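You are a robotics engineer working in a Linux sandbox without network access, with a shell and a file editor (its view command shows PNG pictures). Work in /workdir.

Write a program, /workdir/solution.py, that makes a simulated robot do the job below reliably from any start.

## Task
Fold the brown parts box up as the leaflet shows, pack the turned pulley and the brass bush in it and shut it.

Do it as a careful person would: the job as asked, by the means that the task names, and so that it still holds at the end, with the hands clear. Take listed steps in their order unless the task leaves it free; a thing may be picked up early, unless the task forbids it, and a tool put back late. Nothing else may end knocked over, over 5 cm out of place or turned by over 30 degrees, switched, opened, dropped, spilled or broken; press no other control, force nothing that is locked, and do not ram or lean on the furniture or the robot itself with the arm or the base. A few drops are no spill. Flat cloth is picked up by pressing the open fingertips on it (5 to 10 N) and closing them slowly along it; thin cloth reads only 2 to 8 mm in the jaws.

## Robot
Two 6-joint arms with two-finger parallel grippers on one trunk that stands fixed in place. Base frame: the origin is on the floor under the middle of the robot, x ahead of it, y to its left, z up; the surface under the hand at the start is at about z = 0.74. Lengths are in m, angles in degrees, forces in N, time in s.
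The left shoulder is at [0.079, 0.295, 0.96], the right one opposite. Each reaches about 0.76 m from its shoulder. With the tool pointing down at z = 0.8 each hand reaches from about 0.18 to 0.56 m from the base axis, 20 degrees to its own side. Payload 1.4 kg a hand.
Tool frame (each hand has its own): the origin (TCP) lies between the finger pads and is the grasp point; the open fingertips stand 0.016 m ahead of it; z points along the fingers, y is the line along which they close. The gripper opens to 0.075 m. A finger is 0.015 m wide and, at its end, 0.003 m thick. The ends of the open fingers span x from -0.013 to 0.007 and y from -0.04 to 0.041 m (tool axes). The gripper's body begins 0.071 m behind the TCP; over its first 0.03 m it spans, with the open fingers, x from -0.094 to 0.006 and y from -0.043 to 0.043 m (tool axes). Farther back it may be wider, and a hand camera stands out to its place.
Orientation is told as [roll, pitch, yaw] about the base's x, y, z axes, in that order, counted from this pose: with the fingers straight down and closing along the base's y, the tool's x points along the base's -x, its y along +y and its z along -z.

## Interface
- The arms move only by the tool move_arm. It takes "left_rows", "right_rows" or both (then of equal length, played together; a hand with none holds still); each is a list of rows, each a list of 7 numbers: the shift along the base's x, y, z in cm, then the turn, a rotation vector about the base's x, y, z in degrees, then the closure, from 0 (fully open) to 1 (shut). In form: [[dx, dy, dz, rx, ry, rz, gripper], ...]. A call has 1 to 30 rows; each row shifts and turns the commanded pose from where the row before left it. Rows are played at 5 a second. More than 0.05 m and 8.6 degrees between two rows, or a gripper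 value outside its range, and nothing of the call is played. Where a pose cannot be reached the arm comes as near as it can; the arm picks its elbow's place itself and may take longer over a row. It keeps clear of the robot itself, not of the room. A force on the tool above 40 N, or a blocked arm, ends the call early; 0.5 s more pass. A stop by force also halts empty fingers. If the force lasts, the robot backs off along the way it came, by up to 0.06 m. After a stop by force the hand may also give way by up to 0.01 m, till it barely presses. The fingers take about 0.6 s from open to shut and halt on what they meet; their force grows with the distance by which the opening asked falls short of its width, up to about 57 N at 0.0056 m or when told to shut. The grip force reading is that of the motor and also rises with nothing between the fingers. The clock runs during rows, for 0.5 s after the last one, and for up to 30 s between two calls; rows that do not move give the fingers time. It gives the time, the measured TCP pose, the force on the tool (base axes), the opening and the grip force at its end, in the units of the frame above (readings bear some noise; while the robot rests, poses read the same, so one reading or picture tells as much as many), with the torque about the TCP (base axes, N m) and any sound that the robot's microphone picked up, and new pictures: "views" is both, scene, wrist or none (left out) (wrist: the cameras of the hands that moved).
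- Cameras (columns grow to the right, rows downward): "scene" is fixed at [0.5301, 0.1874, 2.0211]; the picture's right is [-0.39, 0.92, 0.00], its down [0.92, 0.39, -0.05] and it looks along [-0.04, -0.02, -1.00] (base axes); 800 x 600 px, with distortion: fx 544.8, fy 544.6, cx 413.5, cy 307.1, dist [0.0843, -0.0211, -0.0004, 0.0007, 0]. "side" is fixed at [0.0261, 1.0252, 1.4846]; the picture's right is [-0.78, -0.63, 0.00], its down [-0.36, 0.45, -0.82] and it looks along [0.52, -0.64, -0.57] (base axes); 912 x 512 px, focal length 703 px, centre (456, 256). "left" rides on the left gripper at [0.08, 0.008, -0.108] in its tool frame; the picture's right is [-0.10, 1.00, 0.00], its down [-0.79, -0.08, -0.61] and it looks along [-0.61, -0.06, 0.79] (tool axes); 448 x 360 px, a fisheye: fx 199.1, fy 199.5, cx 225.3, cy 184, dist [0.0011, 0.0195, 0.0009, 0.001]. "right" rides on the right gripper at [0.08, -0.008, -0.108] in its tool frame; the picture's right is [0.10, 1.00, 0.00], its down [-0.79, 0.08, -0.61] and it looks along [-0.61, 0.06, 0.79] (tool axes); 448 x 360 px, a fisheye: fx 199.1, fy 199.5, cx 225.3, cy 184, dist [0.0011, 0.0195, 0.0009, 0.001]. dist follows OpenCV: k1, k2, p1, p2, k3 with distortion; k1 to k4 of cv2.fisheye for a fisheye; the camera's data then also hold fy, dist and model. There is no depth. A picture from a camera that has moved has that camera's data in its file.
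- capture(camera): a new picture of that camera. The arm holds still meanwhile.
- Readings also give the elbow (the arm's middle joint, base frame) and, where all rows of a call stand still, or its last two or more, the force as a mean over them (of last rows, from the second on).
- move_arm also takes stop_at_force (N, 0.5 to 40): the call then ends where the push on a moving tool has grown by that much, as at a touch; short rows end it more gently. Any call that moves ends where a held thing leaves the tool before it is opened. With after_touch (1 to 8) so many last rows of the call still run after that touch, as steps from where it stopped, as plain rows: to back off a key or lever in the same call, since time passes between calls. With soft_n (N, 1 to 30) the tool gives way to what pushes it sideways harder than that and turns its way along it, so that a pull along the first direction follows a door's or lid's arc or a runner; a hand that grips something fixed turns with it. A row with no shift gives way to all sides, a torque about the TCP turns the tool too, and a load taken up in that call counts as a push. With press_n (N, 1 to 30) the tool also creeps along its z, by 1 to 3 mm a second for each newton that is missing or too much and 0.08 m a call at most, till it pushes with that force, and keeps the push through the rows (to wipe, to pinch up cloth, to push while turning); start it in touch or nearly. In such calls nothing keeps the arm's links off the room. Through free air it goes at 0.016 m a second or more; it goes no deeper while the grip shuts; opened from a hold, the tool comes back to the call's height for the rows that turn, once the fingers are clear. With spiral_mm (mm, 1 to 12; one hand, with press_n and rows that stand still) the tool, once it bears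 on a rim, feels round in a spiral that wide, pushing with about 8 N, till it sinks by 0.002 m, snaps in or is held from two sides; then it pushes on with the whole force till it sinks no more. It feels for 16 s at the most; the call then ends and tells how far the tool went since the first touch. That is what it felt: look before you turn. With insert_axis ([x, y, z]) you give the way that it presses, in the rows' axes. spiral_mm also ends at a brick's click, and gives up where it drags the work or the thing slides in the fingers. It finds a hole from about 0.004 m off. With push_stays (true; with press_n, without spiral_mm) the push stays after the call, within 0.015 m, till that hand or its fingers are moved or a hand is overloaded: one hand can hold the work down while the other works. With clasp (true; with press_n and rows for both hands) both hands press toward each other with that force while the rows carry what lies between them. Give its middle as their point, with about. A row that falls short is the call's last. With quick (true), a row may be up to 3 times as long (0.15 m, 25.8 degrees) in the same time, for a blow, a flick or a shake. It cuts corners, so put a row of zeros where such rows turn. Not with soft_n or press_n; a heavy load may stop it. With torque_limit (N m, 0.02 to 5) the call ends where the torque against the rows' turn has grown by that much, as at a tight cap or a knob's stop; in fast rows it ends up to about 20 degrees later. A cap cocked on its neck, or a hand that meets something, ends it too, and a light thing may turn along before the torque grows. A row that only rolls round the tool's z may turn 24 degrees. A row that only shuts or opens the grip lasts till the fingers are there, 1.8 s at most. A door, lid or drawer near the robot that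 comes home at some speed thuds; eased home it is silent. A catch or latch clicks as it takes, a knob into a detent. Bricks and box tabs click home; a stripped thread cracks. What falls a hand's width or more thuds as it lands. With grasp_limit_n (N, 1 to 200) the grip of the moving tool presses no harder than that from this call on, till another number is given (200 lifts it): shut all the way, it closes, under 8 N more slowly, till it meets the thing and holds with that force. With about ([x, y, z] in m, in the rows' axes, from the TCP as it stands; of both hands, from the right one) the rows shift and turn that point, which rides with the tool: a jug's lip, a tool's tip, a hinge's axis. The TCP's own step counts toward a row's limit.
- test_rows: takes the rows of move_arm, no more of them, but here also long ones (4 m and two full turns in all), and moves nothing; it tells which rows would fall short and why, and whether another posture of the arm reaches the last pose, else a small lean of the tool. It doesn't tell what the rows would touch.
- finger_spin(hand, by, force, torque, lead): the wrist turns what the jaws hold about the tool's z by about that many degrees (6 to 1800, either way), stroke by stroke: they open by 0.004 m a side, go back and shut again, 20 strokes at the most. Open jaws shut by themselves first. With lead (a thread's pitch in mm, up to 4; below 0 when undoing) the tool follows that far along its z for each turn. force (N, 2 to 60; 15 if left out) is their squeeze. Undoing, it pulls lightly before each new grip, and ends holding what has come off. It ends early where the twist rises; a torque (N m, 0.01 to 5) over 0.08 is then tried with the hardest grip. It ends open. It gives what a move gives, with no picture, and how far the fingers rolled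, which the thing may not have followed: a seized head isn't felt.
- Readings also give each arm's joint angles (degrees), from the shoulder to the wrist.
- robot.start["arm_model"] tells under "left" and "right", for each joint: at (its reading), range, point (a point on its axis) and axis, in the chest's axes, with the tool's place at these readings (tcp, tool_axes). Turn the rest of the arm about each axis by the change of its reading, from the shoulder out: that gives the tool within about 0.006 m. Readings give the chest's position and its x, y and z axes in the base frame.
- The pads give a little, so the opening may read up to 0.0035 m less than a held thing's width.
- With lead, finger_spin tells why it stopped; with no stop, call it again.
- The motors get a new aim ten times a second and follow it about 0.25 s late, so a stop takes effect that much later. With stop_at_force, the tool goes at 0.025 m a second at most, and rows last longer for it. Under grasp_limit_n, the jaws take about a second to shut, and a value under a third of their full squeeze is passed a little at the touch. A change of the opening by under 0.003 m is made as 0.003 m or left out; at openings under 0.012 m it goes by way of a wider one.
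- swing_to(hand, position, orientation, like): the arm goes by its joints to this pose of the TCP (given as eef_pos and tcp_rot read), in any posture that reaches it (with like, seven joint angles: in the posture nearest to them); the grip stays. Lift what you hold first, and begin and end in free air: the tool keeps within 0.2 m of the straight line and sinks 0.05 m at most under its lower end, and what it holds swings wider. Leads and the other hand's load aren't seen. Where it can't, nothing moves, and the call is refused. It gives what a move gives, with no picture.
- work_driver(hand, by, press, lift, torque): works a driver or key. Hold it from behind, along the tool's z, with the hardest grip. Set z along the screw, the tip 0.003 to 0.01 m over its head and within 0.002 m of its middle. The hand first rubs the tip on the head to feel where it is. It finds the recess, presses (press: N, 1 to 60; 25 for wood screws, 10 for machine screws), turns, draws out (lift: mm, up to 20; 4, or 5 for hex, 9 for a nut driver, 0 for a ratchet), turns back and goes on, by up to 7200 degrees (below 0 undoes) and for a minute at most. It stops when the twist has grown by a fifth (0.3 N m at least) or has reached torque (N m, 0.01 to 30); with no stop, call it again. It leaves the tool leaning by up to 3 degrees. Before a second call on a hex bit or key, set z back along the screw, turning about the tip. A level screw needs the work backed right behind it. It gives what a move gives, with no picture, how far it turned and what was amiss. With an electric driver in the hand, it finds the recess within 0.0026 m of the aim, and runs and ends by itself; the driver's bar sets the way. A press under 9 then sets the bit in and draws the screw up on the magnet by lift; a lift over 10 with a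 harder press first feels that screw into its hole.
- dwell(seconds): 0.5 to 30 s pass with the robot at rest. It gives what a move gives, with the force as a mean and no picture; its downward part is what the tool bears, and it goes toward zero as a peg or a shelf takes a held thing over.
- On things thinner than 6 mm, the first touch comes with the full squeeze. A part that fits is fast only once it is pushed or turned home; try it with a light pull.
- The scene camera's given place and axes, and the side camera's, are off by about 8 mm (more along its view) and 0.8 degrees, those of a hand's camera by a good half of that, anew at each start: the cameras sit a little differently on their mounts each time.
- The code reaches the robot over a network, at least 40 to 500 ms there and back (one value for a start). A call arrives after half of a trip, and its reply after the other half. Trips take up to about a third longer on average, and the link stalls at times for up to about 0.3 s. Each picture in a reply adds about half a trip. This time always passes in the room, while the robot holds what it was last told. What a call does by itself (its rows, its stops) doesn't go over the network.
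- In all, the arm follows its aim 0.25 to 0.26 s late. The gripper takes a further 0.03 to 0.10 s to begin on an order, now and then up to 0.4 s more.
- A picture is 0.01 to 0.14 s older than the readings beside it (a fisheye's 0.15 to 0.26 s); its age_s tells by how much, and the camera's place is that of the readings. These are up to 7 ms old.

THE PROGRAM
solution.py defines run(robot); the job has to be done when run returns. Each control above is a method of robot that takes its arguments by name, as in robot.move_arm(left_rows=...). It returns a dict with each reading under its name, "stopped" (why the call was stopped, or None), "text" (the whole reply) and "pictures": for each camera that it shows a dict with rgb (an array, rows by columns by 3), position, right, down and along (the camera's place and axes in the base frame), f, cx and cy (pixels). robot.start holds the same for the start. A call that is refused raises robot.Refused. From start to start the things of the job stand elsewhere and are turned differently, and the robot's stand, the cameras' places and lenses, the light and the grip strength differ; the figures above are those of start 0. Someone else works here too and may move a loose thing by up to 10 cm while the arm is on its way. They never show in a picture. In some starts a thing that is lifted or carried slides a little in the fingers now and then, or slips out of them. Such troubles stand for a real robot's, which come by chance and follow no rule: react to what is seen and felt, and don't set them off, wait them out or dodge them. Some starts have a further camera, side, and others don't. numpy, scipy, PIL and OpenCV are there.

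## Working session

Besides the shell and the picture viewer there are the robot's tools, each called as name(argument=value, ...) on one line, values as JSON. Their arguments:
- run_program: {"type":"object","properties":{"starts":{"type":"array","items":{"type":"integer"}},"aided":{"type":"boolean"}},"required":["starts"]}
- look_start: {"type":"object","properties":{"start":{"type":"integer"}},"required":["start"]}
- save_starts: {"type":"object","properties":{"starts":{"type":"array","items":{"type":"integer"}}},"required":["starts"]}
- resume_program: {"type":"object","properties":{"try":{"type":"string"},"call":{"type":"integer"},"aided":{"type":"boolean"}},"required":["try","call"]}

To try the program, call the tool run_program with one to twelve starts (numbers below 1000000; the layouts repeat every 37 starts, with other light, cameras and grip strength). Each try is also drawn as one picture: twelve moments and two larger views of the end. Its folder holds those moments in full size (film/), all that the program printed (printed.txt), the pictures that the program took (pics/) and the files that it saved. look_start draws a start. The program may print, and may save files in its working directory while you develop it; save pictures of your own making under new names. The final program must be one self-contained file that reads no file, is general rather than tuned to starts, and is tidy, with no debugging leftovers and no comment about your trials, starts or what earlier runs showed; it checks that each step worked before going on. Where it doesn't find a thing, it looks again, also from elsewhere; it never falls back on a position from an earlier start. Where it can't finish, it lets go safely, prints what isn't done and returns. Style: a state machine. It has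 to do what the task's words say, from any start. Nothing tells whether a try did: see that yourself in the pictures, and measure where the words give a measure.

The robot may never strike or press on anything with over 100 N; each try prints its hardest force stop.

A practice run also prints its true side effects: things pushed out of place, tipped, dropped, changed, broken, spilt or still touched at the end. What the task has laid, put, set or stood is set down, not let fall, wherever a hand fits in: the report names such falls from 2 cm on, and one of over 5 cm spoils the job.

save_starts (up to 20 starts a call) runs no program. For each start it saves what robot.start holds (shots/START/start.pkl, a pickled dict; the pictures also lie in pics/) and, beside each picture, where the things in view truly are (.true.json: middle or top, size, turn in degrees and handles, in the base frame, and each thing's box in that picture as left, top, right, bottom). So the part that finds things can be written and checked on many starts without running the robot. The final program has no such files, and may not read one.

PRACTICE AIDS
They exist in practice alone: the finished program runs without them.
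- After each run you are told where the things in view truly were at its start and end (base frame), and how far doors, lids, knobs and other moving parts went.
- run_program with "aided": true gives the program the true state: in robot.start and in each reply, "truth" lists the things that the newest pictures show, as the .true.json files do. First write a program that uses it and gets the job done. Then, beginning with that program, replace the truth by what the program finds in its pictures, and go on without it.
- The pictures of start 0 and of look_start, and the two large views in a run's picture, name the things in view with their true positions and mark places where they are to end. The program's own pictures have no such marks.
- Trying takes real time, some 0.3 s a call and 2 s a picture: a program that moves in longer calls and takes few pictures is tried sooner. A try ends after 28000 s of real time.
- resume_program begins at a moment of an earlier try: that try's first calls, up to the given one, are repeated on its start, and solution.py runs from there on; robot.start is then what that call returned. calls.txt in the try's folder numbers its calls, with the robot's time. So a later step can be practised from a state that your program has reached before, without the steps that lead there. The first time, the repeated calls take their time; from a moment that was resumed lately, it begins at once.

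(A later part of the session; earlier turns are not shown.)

```bash
cd /workdir && cat src/c_view.py src/d_track.py
```

```text
# ---------------------------------------------------------------- pictures

class View:
    """A picture, balanced so that the table top is grey of brightness 1, and where it was taken from."""

    BROWN, DARK = .125, .55

    def __init__(self, picture, arm=None):
        self.lens, self.arm = picture, copy(arm)
        self.fisheye = picture.get('model') == 'fisheye'
        self.camera = stated_camera(picture)
        self.refresh()
        self.rgb = picture['rgb'].astype(np.float32)
        self.rgb /= self.table_colour()
        self.light = self.rgb.mean(2)
        self.chroma = chroma(self.rgb)
        self.brown = (self.chroma > self.BROWN) & (self.light > .2)
        self.votes = np.where(self.brown, 1, np.where(self.light > self.DARK, -1, 0)).astype(np.float32)

    def refresh(self):
        """Takes a hand camera's pose from its arm's latest calibration."""
        if self.arm:
            self.camera = self.arm.camera(self.arm.joints, self.arm.backlash)
        return self

    def table_colour(self):
        pixels = self.project(grid(np.arange(200, 720, 8), np.arange(-380, 560, 8), [0]))
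        colours = sample(self.rgb, pixels)
        beyond_fingers = pixels[:, 1] < self.lens['cy'] - 25 if self.fisheye else True
        lit = colours.mean(1) > 25
        colours = colours[lit & beyond_fingers if np.sum(lit & beyond_fingers) > 200 else lit]
        if len(colours) < 30:
            return np.full(3, 110, np.float32)
        colours = colours[chroma(colours) < np.percentile(chroma(colours), 15) + .05]
        level = np.log(colours.mean(1))
        steps = np.linspace(*np.percentile(level, [30, 95]), 20)
        usual = steps[np.argmax((abs(level - steps[:, None]) < .15).sum(1))]
        return np.median(colours[abs(level - usual) < .15], 0)

    def project(self, points, camera=None):
        position, R = camera or self.camera
        x, y, z = np.moveaxis((points - position) @ R, -1, 0)
        k = self.lens.get('dist')
        if self.fisheye:
            r = np.hypot(x, y) + 1e-9
            angle = np.arctan2(r, z)
            a2 = angle * angle
            scale = angle * (1 + a2 * (k[0] + a2 * (k[1] + a2 * (k[2] + a2 * k[3])))) / r
            u, v = x * scale, y * scale
        else:
            u, v = x / np.maximum(z, 1), y / np.maximum(z, 1)
            if k is not None:
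                r2 = np.minimum(u * u + v * v, 1.5)
                scale = 1 + r2 * (k[0] + r2 * (k[1] + r2 * k[4]))
                u, v = (u * scale + 2 * k[2] * u * v + k[3] * (r2 + 2 * u * u),
                        v * scale + 2 * k[3] * u * v + k[2] * (r2 + 2 * v * v))
        f = self.lens['f']
        return np.clip(np.stack([f * u + self.lens['cx'], self.lens.get('fy', f) * v + self.lens['cy']], -1), -3e3, 3e3)


def chroma(rgb):
    return (rgb[..., 0] - rgb[..., 2]) / (rgb.sum(-1) + .05)


def sample(image, pixels):
    """What an image holds at these pixels; 0 outside it."""
    flat = pixels.reshape(-1, 2).astype(np.float32)
    padded = np.pad(flat, ((0, -len(flat) % 1024), (0, 0))).reshape(-1, 1024, 2)
    values = cv2.remap(image, padded, None, cv2.INTER_LINEAR).reshape((-1,) + image.shape[2:])
    return values[:len(flat)].reshape(pixels.shape[:-1] + image.shape[2:])


# ---------------------------------------------------------------- finding the box in a picture

def rim_of_blank():
    """Points along the outline of each panel, with the outward direction (none at corners) and the panel."""
    rows = []
    for number, panel in enumerate(PANELS.values()):
        following = np.roll(panel.outline, -1, 0)
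        sense = np.sign(np.sum(panel.outline[:, 0] * following[:, 1] - panel.outline[:, 1] * following[:, 0]))
        for a, b in zip(panel.outline, following):
            out = cross(vec(*(b - a)), Z) * sense / norm(b - a)
            count = max(1, round(norm(b - a) / 5))
            rows += [[*(a + (b - a) * k / count), CARD / 2, *(out * (k > 0)), number] for k in range(count)]
    rows = np.array(rows)
    return rows[:, :3], rows[:, 3:6], rows[:, 6].astype(int)


RIM, RIM_OUT, RIM_PANEL = rim_of_blank()


class Outline:
    """How the box looks from a camera given in the box frame."""

    def __init__(self, view, camera, angles):
        frames = [panel_frame(name, angles) for name in NAMES]
        R, shift = (np.array(part)[RIM_PANEL] for part in zip(*frames))
        middle, self.face = dot(R, RIM[:, None]) + shift, R[..., 2]
        self.points = middle + self.face * np.sign(dot(camera[0] - middle, self.face))[:, None] * CARD / 2
        self.out = dot(R, RIM_OUT[:, None])
        self.view, self.camera = view, camera
        self.pixels = view.project(self.points, camera)

    def shadow(self):
        """The pixels that the card covers."""
        mask = np.zeros(self.view.light.shape, np.uint8)
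        for number in range(len(NAMES)):
            cv2.fillPoly(mask, [np.rint(self.pixels[RIM_PANEL == number] * 16).astype(np.int32)], 255, shift=4)
        return mask

    def contour(self):
        """Which points lie on the card's outer contour, and the contour's normals in the picture."""
        along = self.view.project(self.points + cross(self.out, self.face), self.camera) - self.pixels
        normal = along[:, ::-1] * (1, -1) / (norm(along)[:, None] + 1e-9)
        outward = dot(self.view.project(self.points + self.out, self.camera) - self.pixels, normal)
        normal *= np.sign(outward)[:, None]
        beyond = sample(self.shadow(), self.pixels[:, None] + normal[:, None] * np.array([[1.6], [3], [6]]))
        return (abs(outward) > .12) & (beyond.max(1) < 128), normal

    def support(self):
        return float(self.view.votes[self.shadow() > 0].sum())

    def conflict(self):
        """The share of the covered pixels that show something other than card."""
        votes = self.view.votes[cv2.erode(self.shadow(), np.ones((3, 3))) > 0]
        return np.sum(votes < 0) / (np.sum(votes != 0) + 1)


def in_box_frame(place, camera):
    R = about_z(place[2])
    return (camera[0] - vec(*place[:2])) @ R, R.T @ camera[1]


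def match_places(view, places, guess, angles):
    """How well the picture agrees with the box being at each of these places."""
    outline = Outline(view, in_box_frame(guess, view.camera), angles)
    ring = (outline.points + 14 * outline.out)[outline.contour()[0]][::3]
    card = card_points(angles, 28)
    points, wanted = np.vstack([card, ring]), np.r_[np.ones(len(card)), -np.ones(len(ring))].astype(np.float32)
    scores = []
    for some in np.array_split(places, len(places) // 2000 + 1):
        votes = sample(view.votes, view.project(placed(some, points))) * wanted
        scores.append(np.where(votes < 0, 2.5 * votes, votes).sum(1))
    return np.concatenate(scores) / len(points)


def find_edges(view, pixels, normal, reach):
    """Where the brown ends along each normal, within reach, and whether that is a clear edge."""
    offsets = np.arange(-reach - 4, reach + 4.1, .5)
    beside = normal[:, None, None, ::-1] * (1, -1) * np.array([[-1.5], [0], [1.5]])
    colours = sample(view.rgb, pixels[:, None, None] + offsets[:, None, None] * normal[:, None, None] + beside).mean(2)
    light, warmth, brown = colours.mean(2), colours[..., 0] - colours[..., 2], chroma(colours) > view.BROWN

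    def at(profile, shift):
        return profile[:, 8 + shift:len(offsets) - 8 + shift]

    inner = at(light, -5)
    drop = (at(warmth, -2) - at(warmth, 2)) / (inner + .05)
    drop *= at(brown, -4) & at(brown, -7) & ~at(brown, 8) & (at(light, 8) > .45) & (inner > .2)
    best = np.argmax(drop, 1)
    rows, peak = np.arange(len(best)), np.clip(best, 1, drop.shape[1] - 2)
    before, top, after = drop[rows, peak - 1], drop[rows, peak], drop[rows, peak + 1]
    finer = np.clip((before - after) / np.minimum(before + after - 2 * top, -1e-6), -1, 1) / 4
    return offsets[8 + peak] + finer, (top > .15) & (best == peak)


Fit = namedtuple('Fit', 'change spread angles matched conflict')


def fit_edges(view, camera, camera_spread, angles, doubts, reaches):
    """Corrects the camera's pose in the box frame and the doubted hinge angles till the edges match."""
    def outline_at(x):
        return Outline(view, (camera[0] + x[:3], camera[1] @ rotation(x[3:6])), angles_at(x))

    def angles_at(x):
        return {**angles, **{name: angles.get(name, 0) + change for name, change in zip(doubts, x[6:])}}

    x = np.zeros(6 + len(doubts))
    prior = np.diag(np.r_[np.zeros(6), [doubt ** -2. for doubt in doubts.values()]])
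    prior[:6, :6] = np.linalg.inv(camera_spread)
    for reach in reaches:
        outline = outline_at(x)
        usable, normal = outline.contour()
        miss, clear = find_edges(view, outline.pixels, normal, reach)
        used = usable & clear
        if used.sum() < 25:
            return Fit(x[:6], camera_spread, angles, 0, 1)
        miss = miss[used]
        J = np.stack([dot(outline_at(x + nudge).pixels - outline.pixels, normal)[used] / .05
                      for nudge in .05 * np.eye(len(x))], 1)
        change = np.zeros(len(x))
        for _ in range(6):
            left = miss - J @ change
            scale = max(.5, 1.5 * np.median(abs(left)))
            weighted = J.T / (4 * (scale ** 2 + left ** 2))
            information = weighted @ J + prior
            change = np.linalg.solve(information, weighted @ miss - prior @ x)
        x = x + change
    return Fit(x[:6], np.linalg.inv(information), angles_at(x), int(np.sum(abs(left) < 1)), outline_at(x).conflict())


class Tracker:
    """Where the box is and how it is folded. The flat blank also serves to calibrate the arms."""

    LOOSE = np.array([20., 20, 5])
    NEARBY = grid(span(132, 12), span(132, 12), span(30, 5))
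    CLOSE = grid(span(8, 4), span(8, 4), span(3, 1.5))
    ANYWHERE = grid(np.arange(200, 640, 20), np.arange(-260, 420, 20), np.arange(-180, 180, 8))

    def __init__(self, arms):
        self.arms, self.place, self.angles = arms, None, {}
        self.spread = np.diag(np.r_[Arm.ERROR_SPREAD, Arm.ERROR_SPREAD, self.LOOSE] ** 2)
        self.anchor, self.lessons = None, Counter()

    def search(self, views):
        """The likeliest places of the box on the whole table, each turned another way."""
        guess = vec(400, 100, -90) if self.place is None else self.place
        scores = sum(np.maximum(match_places(view, self.ANYWHERE, guess, self.angles), -.2) for view in views)
        places = []
        for place in self.ANYWHERE[np.argsort(-scores)[:2000]]:
            if all(abs(wrap(place[2] - known[2])) > 30 for known in places):
                places.append(place)
        return places[:3]

    def predict(self, arm, place):
        """The hand camera in the box frame, how it changes with the unknowns, and its scatter between views."""
        def camera(x):
            return in_box_frame(place + x[-3:], arm.camera(arm.joints, arm.backlash, arm.errors + x[:-3]))

        count = len(arm.errors)
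        first = HANDS.index(arm.hand) * count
        now, H = camera(np.zeros(count + 3)), np.zeros((6, len(self.spread)))
        for column, nudge in zip([*range(first, first + count), -3, -2, -1], .01 * np.eye(count + 3)):
            H[:, column] = camera_change(now, camera(nudge)) / .01
        joints = H[:, first:first + 6]
        return now, H, joints @ joints.T * .06 ** 2 + np.diag([.3] * 3 + [.05] * 3) ** 2

    def locate(self, view, guesses=({},), calibrate=False):
        """Updates the place, and the hinges for which angles are guessed. False if the box doesn't show."""
        place, arm = self.place, view.arm
        for offsets in self.NEARBY, self.CLOSE:
            scores = match_places(view, place + offsets, place, self.angles) - 1e-4 * distance(offsets, 0)
            place = place + offsets[np.argmax(scores)]
        camera, H, scatter = self.predict(arm, place)
        guess = max(guesses, key=lambda guess: Outline(view, camera, {**self.angles, **guess}).support()
                    - .3 * sum(abs(angle - self.angles.get(name, 0)) for name, angle in guess.items()))
        angles = {**self.angles, **guess}
        spread = H[:, :-3] @ self.spread[:-3, :-3] @ H[:, :-3].T + H[:, -3:] * self.LOOSE ** 2 @ H[:, -3:].T + scatter
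        doubts = {**{name: 2 for name, angle in angles.items() if angle > 15}, **dict.fromkeys(guess, 8)}
        fit = fit_edges(view, camera, spread, angles, doubts, (16, 12, 8, 5, 3, 3) if calibrate else (8, 6, 4, 3, 3))
        if fit.matched < 45 or fit.conflict > .08:
            return False
        self.place = place + self.LOOSE ** 2 * (H[:, -3:].T @ np.linalg.solve(spread, fit.change))
        self.angles.update({name: fit.angles[name] for name in guess})
        if not calibrate:
            self.anchor = None
        elif fit.matched > 90:
            self.learn(arm, (camera[0] + fit.change[:3], camera[1] @ rotation(fit.change[3:])), fit.spread[:6, :6])
        return True

    def learn(self, arm, seen, seen_spread):
        """A Kalman step on both arms' errors and the place where the blank has been lying."""
        for moved in self.anchor is None, True:
            if moved:
                self.anchor = self.place
                self.spread[-3:], self.spread[:, -3:] = 0, 0
                self.spread[-3:, -3:] = np.diag(self.LOOSE ** 2)
            camera, H, scatter = self.predict(arm, self.anchor)
            surprise, S = camera_change(camera, seen), H @ self.spread @ H.T + scatter + seen_spread
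            if surprise @ np.linalg.solve(S, surprise) < 45:
                gain = self.spread @ H.T @ np.linalg.inv(S)
                self.spread -= gain @ S @ gain.T
                change = gain @ surprise
                for hand, part in zip(HANDS, np.split(change[:-3], 2)):
                    self.arms[hand].errors += part
                self.place = self.anchor = self.anchor + change[-3:]
                self.lessons[arm.hand] += 1
                return

    def points(self):
        return placed(self.place, card_points(self.angles))


def between(ranges, step=4):
    """Guesses for hinges, from their lowest and highest angles."""
    return [dict(zip(ranges, angles)) for angles in product(*(range(low, high + 1, step) for low, high in ranges.values()))]


def camera_change(before, after):
    return np.r_[after[0] - before[0], turn_of(before[1].T @ after[1])]


# ---------------------------------------------------------------- the parts and the room

Part = namedtuple('Part', 'name height width flange bore rings chroma clarity slot')
PARTS = (Part('pulley', 17, 54.5, 54.5, 3, (11, 20), (-.12, .09), .4, vec(-40, 3)),
         Part('bush', 18, 37, 46.5, 7, (16,), (.17, 1), .2, vec(26, 3)))
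PACKING_TILT = 15


def find_part(view, part, middle, reach, floor=0, allowed=None):
    """Looks for the part's dark bore in a ring of its metal. Gives its place and how clearly it shows."""
    cell, offsets = 1.5, span(reach + 24, 1.5)
    points = grid(offsets, offsets, [0]) + vec(*middle[:2], floor + part.height)
    colours = sample(view.rgb, view.project(points)).reshape(len(offsets), len(offsets), 3)
    colours = cv2.GaussianBlur(colours, (0, 0), .8)
    light = colours.mean(2)
    metal = light * ((chroma(colours) > part.chroma[0]) & (chroma(colours) < part.chroma[1]))
    ring = np.sort([np.roll(metal, (round(radius * cos(angle) / cell), round(radius * sin(angle) / cell)), (0, 1))
                    for radius in part.rings for angle in range(0, 360, 30)], 0)[1]
    bore = cv2.GaussianBlur(light, (0, 0), part.bore / cell / 2)
    clarity = ((ring - bore) / (ring + .25)).ravel() * (abs(points - vec(*middle[:2]))[:, :2].max(1) <= reach)
    if allowed:
        clarity *= allowed(points)
    best = np.argmax(clarity)
    darkness = np.maximum(ring.ravel()[best] - light.ravel(), 0) * (norm(points - points[best]) < 2 * part.bore) + 1e-9
    return (darkness @ points / darkness.sum()) * (1, 1, 0), clarity[best]


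class Room:
    """A map of the table: how far its top goes and where the leaflet stands."""

    CELL, CORNER, SHAPE, LEAFLET_HEIGHT = 10, np.array([100, -750]), (80, 165), 270

    def __init__(self):
        self.cells = np.c_[grid(*map(np.arange, self.SHAPE)) * self.CELL + self.CORNER, np.zeros(np.prod(self.SHAPE))]
        self.inside, self.apart = np.full(self.SHAPE, 100.), np.full(self.SHAPE, 500.)

    def draw(self, views, box_place):
        def disc(mm):
            return cv2.getStructuringElement(cv2.MORPH_ELLIPSE, (mm // self.CELL,) * 2)

        bare, paper = np.zeros((2,) + self.SHAPE, np.uint8)
        for view in views:
            colours = sample(view.rgb, view.project(self.cells[:, None] + grid(span(3, 3), span(3, 3), [0])))
            light, green = colours.mean(2), colours[..., 1] / (colours.sum(2) + .01) - 1 / 3
            grey = (abs(chroma(colours).mean(1)) < .03) & (abs(green.mean(1)) < .015) & (np.ptp(light, axis=1) < .2)
            grey &= (light.mean(1) > .62) & (light.mean(1) < 1.3)
            bare |= cv2.morphologyEx(grey.reshape(self.SHAPE).astype(np.uint8), cv2.MORPH_OPEN, disc(50))
            paper |= ((light.max(1) > 1.05) & (chroma(colours).min(1) < .1) & ~grey).reshape(self.SHAPE)
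        card = on_blank(BLANK, (self.cells - vec(*box_place[:2])) @ about_z(box_place[2])).reshape(self.SHAPE) >= 0
        pieces = ndimage.label(bare | cv2.dilate(card.astype(np.uint8), disc(90)))[0]
        bare = ((bare > 0) & (pieces == np.bincount(pieces[card]).argmax())) | card
        top = cv2.fillConvexPoly(np.zeros(self.SHAPE, np.uint8), cv2.convexHull(np.argwhere(bare)[:, ::-1]), 1)
        self.inside = ndimage.distance_transform_edt(np.pad(top, 1))[1:-1, 1:-1] * self.CELL
        hidden = cv2.morphologyEx((~bare).astype(np.uint8) & cv2.dilate(paper, disc(70)), cv2.MORPH_OPEN, disc(70))
        pieces, count = ndimage.label(hidden & top)
        sizes = ndimage.sum(paper, pieces, range(1, count + 1))
        if count and max(sizes) * self.CELL ** 2 > 80 * 80:
            self.apart = ndimage.distance_transform_edt(pieces != 1 + np.argmax(sizes)) * self.CELL

    def lookup(self, cells, points):
        index = np.rint((points[..., :2] - self.CORNER) / self.CELL).astype(int)
        return cells[np.clip(index[..., 0], 0, self.SHAPE[0] - 1), np.clip(index[..., 1], 0, self.SHAPE[1] - 1)]

    def on_table(self, points):
        """How far points are from the table's edges."""
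        return self.lookup(self.inside, points)

    def from_leaflet(self, points):
        above = points[..., 2] - self.LEAFLET_HEIGHT
        return np.hypot(self.lookup(self.apart, points), np.maximum(above, 0))

    def gap(self, balls):
        return (self.from_leaflet(balls) - RADII).min(-1)
```

```bash
cd /workdir && cat src/e_rig.py src/f_poses.py
```

```text
# ---------------------------------------------------------------- moving

def raised(pose, height, **changes):
    return pose._replace(at=pose.at + height * Z, force=NO_FORCE, **changes)


def azimuth(arm, at):
    return atan2(at[..., 1] - arm.root[1], at[..., 0] - arm.root[0])


def outward(arm, at, tilt=0, spin=0, lean=0, opening=None):
    """A world pose in which the hand faces away from its shoulder, or is spun or leant from there."""
    heading = azimuth(arm, at)
    ahead, aside = about_z(heading).T[:2]
    turn = rotation(cross(ahead, Z) * tilt) @ pointing(heading + spin, lean, aside)
    return Pose(at, turn, opening)


class Rig:
    """Plays the moves of both arms and finds free ways for them."""

    def __init__(self, robot, room):
        self.robot, self.room = robot, room
        self.arms = {hand: Arm(hand, robot.start) for hand in HANDS}
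        self.carrying, self.heard, self.slack = False, '', set()
        self.clutter = np.empty((0, 3))

    def take(self, reply):
        for arm in self.arms.values():
            arm.read(reply)
        self.heard += ''.join(line for line in reply['text'].splitlines() if line.startswith('heard'))
        if reply.get('stopped'):
            self.slack = set(HANDS)
            for arm in self.arms.values():
                arm.forget_command()
        return reply

    def play(self, hand, steps, rest=0, resumes=4, **options):
        """Sends steps as rows. A hand whose command a stop has reset takes up its last aim again."""
        arm, steps = self.arms[hand], steps + steps[-1:] * rest
        hands, self.slack = self.slack | {hand}, set()
        rows, origins = {name: [] for name in hands}, []
        for number, step in enumerate(steps):
            moves = {name: self.arms[name].row(step if name == hand else self.arms[name].aim) for name in hands}
            parts = int(max(max(norm(move[:3]) / 4.9, norm(move[3:]) / 8.5) for move in moves.values())) + 1
            origins += [number] * parts
            for name, move in moves.items():
                grip = float(np.clip(1 - self.arms[name].aim.opening / FULL_OPENING, 0, 1))
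                rows[name] += [[*map(float, move / parts), grip]] * parts
        for first in range(0, len(origins), 30):
            chunk = {name + '_rows': rows[name][first:first + 30] for name in hands}
            reply = self.take(self.robot.move_arm(**chunk, views='none', **options))
            if reply['stopped']:
                nearest = min(origins[first:first + 30], key=lambda number: norm(steps[number].joints - arm.joints))
                arm.aim = steps[nearest]
                if 'held thing' in reply['stopped'] and self.carrying:
                    raise Dropped('the part slipped out of the fingers')
                if 'held thing' not in reply['stopped'] or not resumes:
                    raise Setback(reply['stopped'])
                return self.play(hand, steps[nearest:], 0, resumes - 1, **options)
            if 'out of reach' in reply['text']:
                self.resync(hand)
                raise Setback(f'the {hand} arm fell short')

    def resync(self, hand):
        """Makes the robot's command and this program's record of it agree again."""
        arm = self.arms[hand]
        position, R = arm.reading[0] + TABLE_TOP, arm.reading[1] @ DOWN
        angles = atan2(R[2, 1], R[2, 2]), atan2(-R[2, 0], np.hypot(*R[:2, 0])), atan2(R[1, 0], R[0, 0])
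        arm.forget_command()
        arm.aim = arm.aim._replace(joints=arm.joints, force=NO_FORCE)
        self.take(self.robot.swing_to(hand=hand, position=(position / 1e3).tolist(), orientation=list(map(float, angles))))

    def move(self, hand, poses, rest=0, **options):
        self.play(hand, self.arms[hand].steps(poses), rest, **options)

    def wait(self, seconds):
        self.take(self.robot.dwell(seconds=seconds))

    def picture(self, camera):
        return self.robot.capture(camera=camera)['pictures'][camera]

    def margin(self, hand, tcp, R):
        """How many mm TCP poses are from the arm's limits, the trunk and the leaflet; and the balls round the arm."""
        _, balls, margin = self.arms[hand].posture(tcp, R)
        return np.minimum(margin, self.room.gap(balls) - 10), balls

    def margin_of(self, hand, pose):
        return self.margin(hand, pose.at - pose.turn @ pose.point, pose.turn)[0]

    def clearance(self, hand, way):
        """The least distance to the other arm, the room and the clutter at each of these joint angles."""
        arm, partner = self.arms[hand], self.arms[other(hand)]
        tcp, R = map(np.array, zip(*(arm.true(joints)[:2] for joints in way)))
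        margin, balls = self.margin(hand, tcp, R)
        apart = gap_between(balls, partner.unfold(*partner.true(partner.aim.joints)[:2])[1])
        tips = np.stack([tcp + R @ (TIP + (0, y, 0)) for y in (-38, 0, 38)], 1)
        lowest = np.concatenate([tips, balls[:, 1:9], balls[:, 10:12]], 1)
        floor = lowest[..., 2].min(1) - 10
        if len(self.clutter):
            floor = np.minimum(floor, norm(lowest[:, :, None] - self.clutter).min((1, 2)) - 15)
        return np.minimum(np.minimum(margin + 10, apart), floor)

    def fly(self, hand, pose, rest=0):
        """Goes to a world pose in free air: up, across by the joints, and down."""
        arm = self.arms[hand]
        start, end = arm.aim.joints, arm.joints_for(pose)
        enough = min(25, *self.clearance(hand, [start, end]) - 4)
        best = -np.inf, None
        for vias in self.detours(arm, arm.aimed(pose.point), pose, start, end):
            stops = [start, *vias, end]
            way = [a + (b - a) * part for a, b in zip(stops, stops[1:]) if abs(b - a).max() > .01
                   for part in np.linspace(0, 1, int(abs(b - a).max() / 6) + 2)[1:]] or [end]
            best = max(best, (self.clearance(hand, way).min(), way), key=lambda entry: entry[0])
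            if best[0] >= enough:
                break
        if best[0] < min(enough, 5):
            raise Setback(f'the {hand} hand finds no free way')
        openings = [arm.aim.opening] * (len(best[1]) // 3) + [arm.aim.opening if pose.opening is None else pose.opening]
        self.play(hand, [Step(joints, openings[min(k, len(openings) - 1)], NO_FORCE, pose.point)
                         for k, joints in enumerate(best[1])], rest)

    @staticmethod
    def detours(arm, here, there, start, end):
        """Lists of joint angles to pass on the way, the shortest first."""
        yield []
        spin = np.eye(6)[5] * (end[5] - start[5])
        for height in 110, 170, 240, 310:
            try:
                up, down = (arm.joints_for(raised(pose, max(0, height - pose.at[2])), joints)
                            for pose, joints in ((here, start), (there, end)))
                aside = arm.joints_for(outward(arm, vec(arm.root[0] + 230, arm.root[1], height + 40)))
            except Setback:
                continue
            yield from ([up, down], [up, up + spin, down], [up, down - spin, down], [up, aside, down])

    def park(self, hand):
        arm, side = self.arms[hand], 1 if hand == 'left' else -1
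        poses = [outward(arm, vec(x, side * y, z), opening=0)
                 for z in (170, 300) for x, y in ((290, 300), (250, 350), (230, 420))]
        self.fly(hand, next((pose for pose in poses if self.margin_of(hand, pose) > 10), poses[-3]))


# ---------------------------------------------------------------- poses at the box, in the box frame

SIDE_NAME = {-1: 'left', 1: 'right'}
END_NAME = {-1: 'front', 1: 'back'}
WALL_UP, WALL_TOP, WALL_MIDDLE = 88, 61, -57.5


def pressing(x, y, turn, z=CARD):
    return Pose(vec(x, y, z), turn, 0)


def jaws(front, lean, opening, force=NO_FORCE, step=8):
    """Jaws that open along Y and point toward +Y by `lean`, with the front finger's tip at a point."""
    return Pose(front + vec(0, cos(lean), sin(lean)) * opening / 2, pointing(0, lean, Y), opening, force, step)


def pinch(name, point, along, angles, flip, opening=0, step=15):
    """The pads on both faces of a panel, at a point and pointing in a direction given on the flat blank."""
    R, shift = panel_frame(name, angles)
    y, z = flip * R[:, 2], R @ along
    return Pose(R @ vec(*point, CARD / 2) + shift, np.column_stack([cross(y, z), y, z]), opening, step=step)


def ear_pinch(sx, sy, angle, flip, opening=0, lift=0, side=WALL_UP):
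    name = f'{SIDE_NAME[sx]} {END_NAME[sy]} ear'
    return pinch(name, (sx * (127 + lift), sy * 96.3), -sx * X, {name: angle, PANELS[name].parent: side}, flip, opening)


def ear_holder(sx, sy):
    return pressing(-55 * sx, 12 - 124 * sy, pointing(90 - 90 * sx, tilt=20))


def wall_pinch(sx, flip, opening=0, lift=0):
    name = SIDE_NAME[sx] + ' side'
    return pinch(name, (sx * (128 + lift), 0), -sx * X, {name: 90}, flip, opening)


def flap_pinch(back_wall, flap, opening, out=0):
    angles = {'back wall': back_wall, 'flap': min(flap, 120 - back_wall)}
    along = vec(sin(15), -cos(15))
    return pinch('flap', (vec(0, 263) - out * along)[:2], along, angles, -1, opening, 12)


def lid_push(back_wall, lid, force=0., gap=0):
    """Shut fingers behind the lid, near its far end."""
    angles, turn = {'back wall': back_wall, 'lid': lid}, pointing(0, 38, -Y)
    _, along, across = panel_frame('lid', angles)[0].T
    inward = -turn[:, 2] if back_wall + lid < 52 else along
    at = folded('lid', vec(0, 232.5), angles) - 21 * inward - (2 + gap) * across
    drag = along * np.interp(back_wall, [30, 70], [2, 0]) * (force > 0)
    return Pose(np.maximum(at, (-np.inf, -np.inf, 2)), turn, 0, across * force - drag, 14)


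class Fold:
    """Poses of one fingertip that raises a panel lying on the table about its hinge."""

    POKE_LEAN = 9

    def __init__(self, name, length, heading, holder, end, lean=25, tilt=0, jam=0, hinge=None, opening=37.6, crease=150):
        self.opening, self.crease = opening, crease
        self.name, self.length, self.heading, self.holder, self.end = name, length, heading, holder, end
        self.lean, self.tilt, self.jam, self.out = lean, tilt, jam, PANELS[name].out
        self.hinge = vec(*PANELS[name].hinge[:2]) if hinge is None else hinge

    def ray(self, angle):
        return self.out * cos(angle) + Z * sin(angle)

    def polar(self, at):
        return np.hypot((at - self.hinge) @ self.out, at[2]), atan2(at[2], (at - self.hinge) @ self.out)

    def pose(self, at, lean, force=NO_FORCE, step=8, tilt=0):
        turn = pointing(self.heading, lean, -self.out, tilt)
        return Pose(at, turn, self.opening, force, step, pad_point(turn, self.out, self.opening))

    def beyond(self, distance, height, lean=POKE_LEAN, force=NO_FORCE, step=5):
        return self.pose(self.hinge + self.out * (self.length + distance) + Z * height, lean, force, step)

    def poke(self, angle, push, lift, grow=0):
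        """The pad pressed against the cut edge, which it takes along by friction."""
        at = self.hinge + self.ray(angle) * (self.length + grow * angle / 60)
        lean = self.POKE_LEAN - .4 * max(0, angle - 30)
        return self.pose(at, lean, lift * self.ray(angle + 90) - push * self.ray(angle), 6)

    def push(self, angle, start=9, load=1, gap=0):
        """The fingertip under the raised edge, then behind the panel."""
        along, across = self.ray(angle), self.ray(angle + 90)
        under = max(0, self.length * sin(min(start, 14)) - 1) / cos(self.lean)
        depth = np.interp(angle, [40, 80], [under, max(under, 12)])
        clear = CARD / 2 + gap + 3 * max(0, sin(angle - 90 + self.lean))
        at = self.hinge + Z * CARD / 2 + along * self.length - across * clear - depth * self.ray(max(angle, 90 - self.lean))
        bending = self.crease * np.radians(.4 * angle + 8) / (self.length - depth) * np.clip((angle - start) / 15, 0, 1)
        force = across * (bending + self.jam * max(0, angle - 131)) - along * np.interp(angle, [40, 70, 100], [5, 2, 0])
        return self.pose(at, self.lean, load * force, 8, self.tilt * np.interp(angle, [40, 100], [0, 1]))

    def key_poses(self):
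        return [self.beyond(12, 0), self.beyond(8, 0, self.lean), self.push(90), self.push(self.end)]


SIDES = {SIDE_NAME[sx]: Fold(SIDE_NAME[sx] + ' side', 58.2, 90, pressing(-52 * sx, 0, pointing(90, 12, sx * X)), 150,
                             jam=.5) for sx in (-1, 1)}
WINGS = {SIDE_NAME[sx]: Fold(SIDE_NAME[sx] + ' wing', 49.8, 90, pressing(-45 * sx, 180, pointing(90, 28, sx * X, 15)), 162,
                             lean=28, tilt=15) for sx in (-1, 1)}
FLAP = Fold('flap', 50, 0, pressing(0, 152, pointing(0, 25, Y)), 103)
INNER_WALL = Fold('inner wall', 60.6, 0, pressing(-15, 20, pointing(0, 15, -Y)), 85, hinge=vec(0, -123))
FRONT_WALL = Fold('front wall', 60, 0, INNER_WALL.holder, 86, lean=38, opening=0, crease=300)
ROLL_HOLDER = pressing(-25, 100, pointing(0, 15, -Y))
TOP_HOLDER = pressing(0, WALL_MIDDLE, pointing(0, 38, Y), WALL_TOP)
BACKSTOP = pressing(0, 62, pointing(0, 20, -Y), 0)


# Shut fingers under the inner wall that lift the front wall off the table with it.
CURL = [FRONT_WALL.pose(vec(0, y, z), FRONT_WALL.lean, vec(0, 3, 1) * load)
        for y, z, load in ((-132, 10, 0), (-127, 23, .5), (-122, 35, 1), (-116, 44, 1))]


def roll(front_wall, bend, lean, opening=None, load=1):
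    """Jaws astride the front wall: the rear finger rolls the inner wall over, the front one backs the wall."""
    angles = {'front wall': front_wall, 'wall top': bend / 2, 'inner wall': bend / 2}
    rear = folded('inner wall', vec(10, -161.4), angles)
    opening = opening or min(70, (rear[1] + 64.5) / cos(lean))
    force = panel_frame('inner wall', angles)[0][:, 2] * min(4, bend / 15 + 1) * load
    return jaws(rear - vec(0, cos(lean), sin(lean)) * opening, lean, opening, force, 6)


ROLL = [roll(*row) for row in (
    (50, 35, 30, 55), (60, 48, 30, 55), (68, 62, 30, 55), (74, 76, 30, 55), (80, 88, 30, 55),
    (85, 100, 30), (88, 112, 28), (90, 125, 24), (90, 140, 20), (90, 152, 14), (90, 162, 9), (90, 170, 5))]


def astride(height, opening, lean=0, force=NO_FORCE):
    """Jaws round the rolled front wall, the front finger against its outside."""
    return Pose(vec(10, -63.5 + max(opening, 11) / 2, height), pointing(0, lean, Y), opening, force, 4)


class Tuck:
    """Open jaws astride the flap's crease: the front tip bends the flap in, the rear one brings the lid down."""

    FLAP_ARM, LID_ARM, LID_LENGTH, LID_TORQUE = 30, 78, 113, 70

    def __init__(self, lid, flap):
        angles, give = {'back wall': 89, 'lid': lid, 'flap': flap}, vec(0, 2)
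        self.front = folded('flap', vec(0, 232.5 + self.FLAP_ARM), angles) + give
        self.rear = folded('lid', vec(0, 119.6 + self.LID_ARM), angles) + give
        _, self.along_flap, across_flap = panel_frame('flap', angles)[0].T
        self.across_lid, self.flap = panel_frame('lid', angles)[0][:, 2], flap
        push = np.interp(flap, [55, 70, 95, 120], [0, 55, 95, 105]) / self.FLAP_ARM
        self.on_flap = across_flap * push
        self.lacking = self.LID_TORQUE - push * (self.FLAP_ARM + self.LID_LENGTH * cos(flap))
        self.across_flap = across_flap

    def front_only(self, lean, opening, gap=0):
        force = self.on_flap + self.along_flap * self.lacking / (self.LID_LENGTH * sin(self.flap))
        return jaws(self.front - gap * self.across_flap, lean, opening, force * (gap == 0))

    def both(self):
        line = self.rear - self.front
        force = self.on_flap + self.across_lid * self.lacking / self.LID_ARM
        return jaws(self.front, atan2(line[2], line[1]), norm(line), force)

    def rear_only(self, lean, opening, force):
        return jaws(self.rear - vec(0, cos(lean), sin(lean)) * opening, lean, opening, force)


def part_slot(part, tilt, height=CARD):
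    return Pose(part.slot + Z * (height + 4), pointing(0, tilt=tilt))
```

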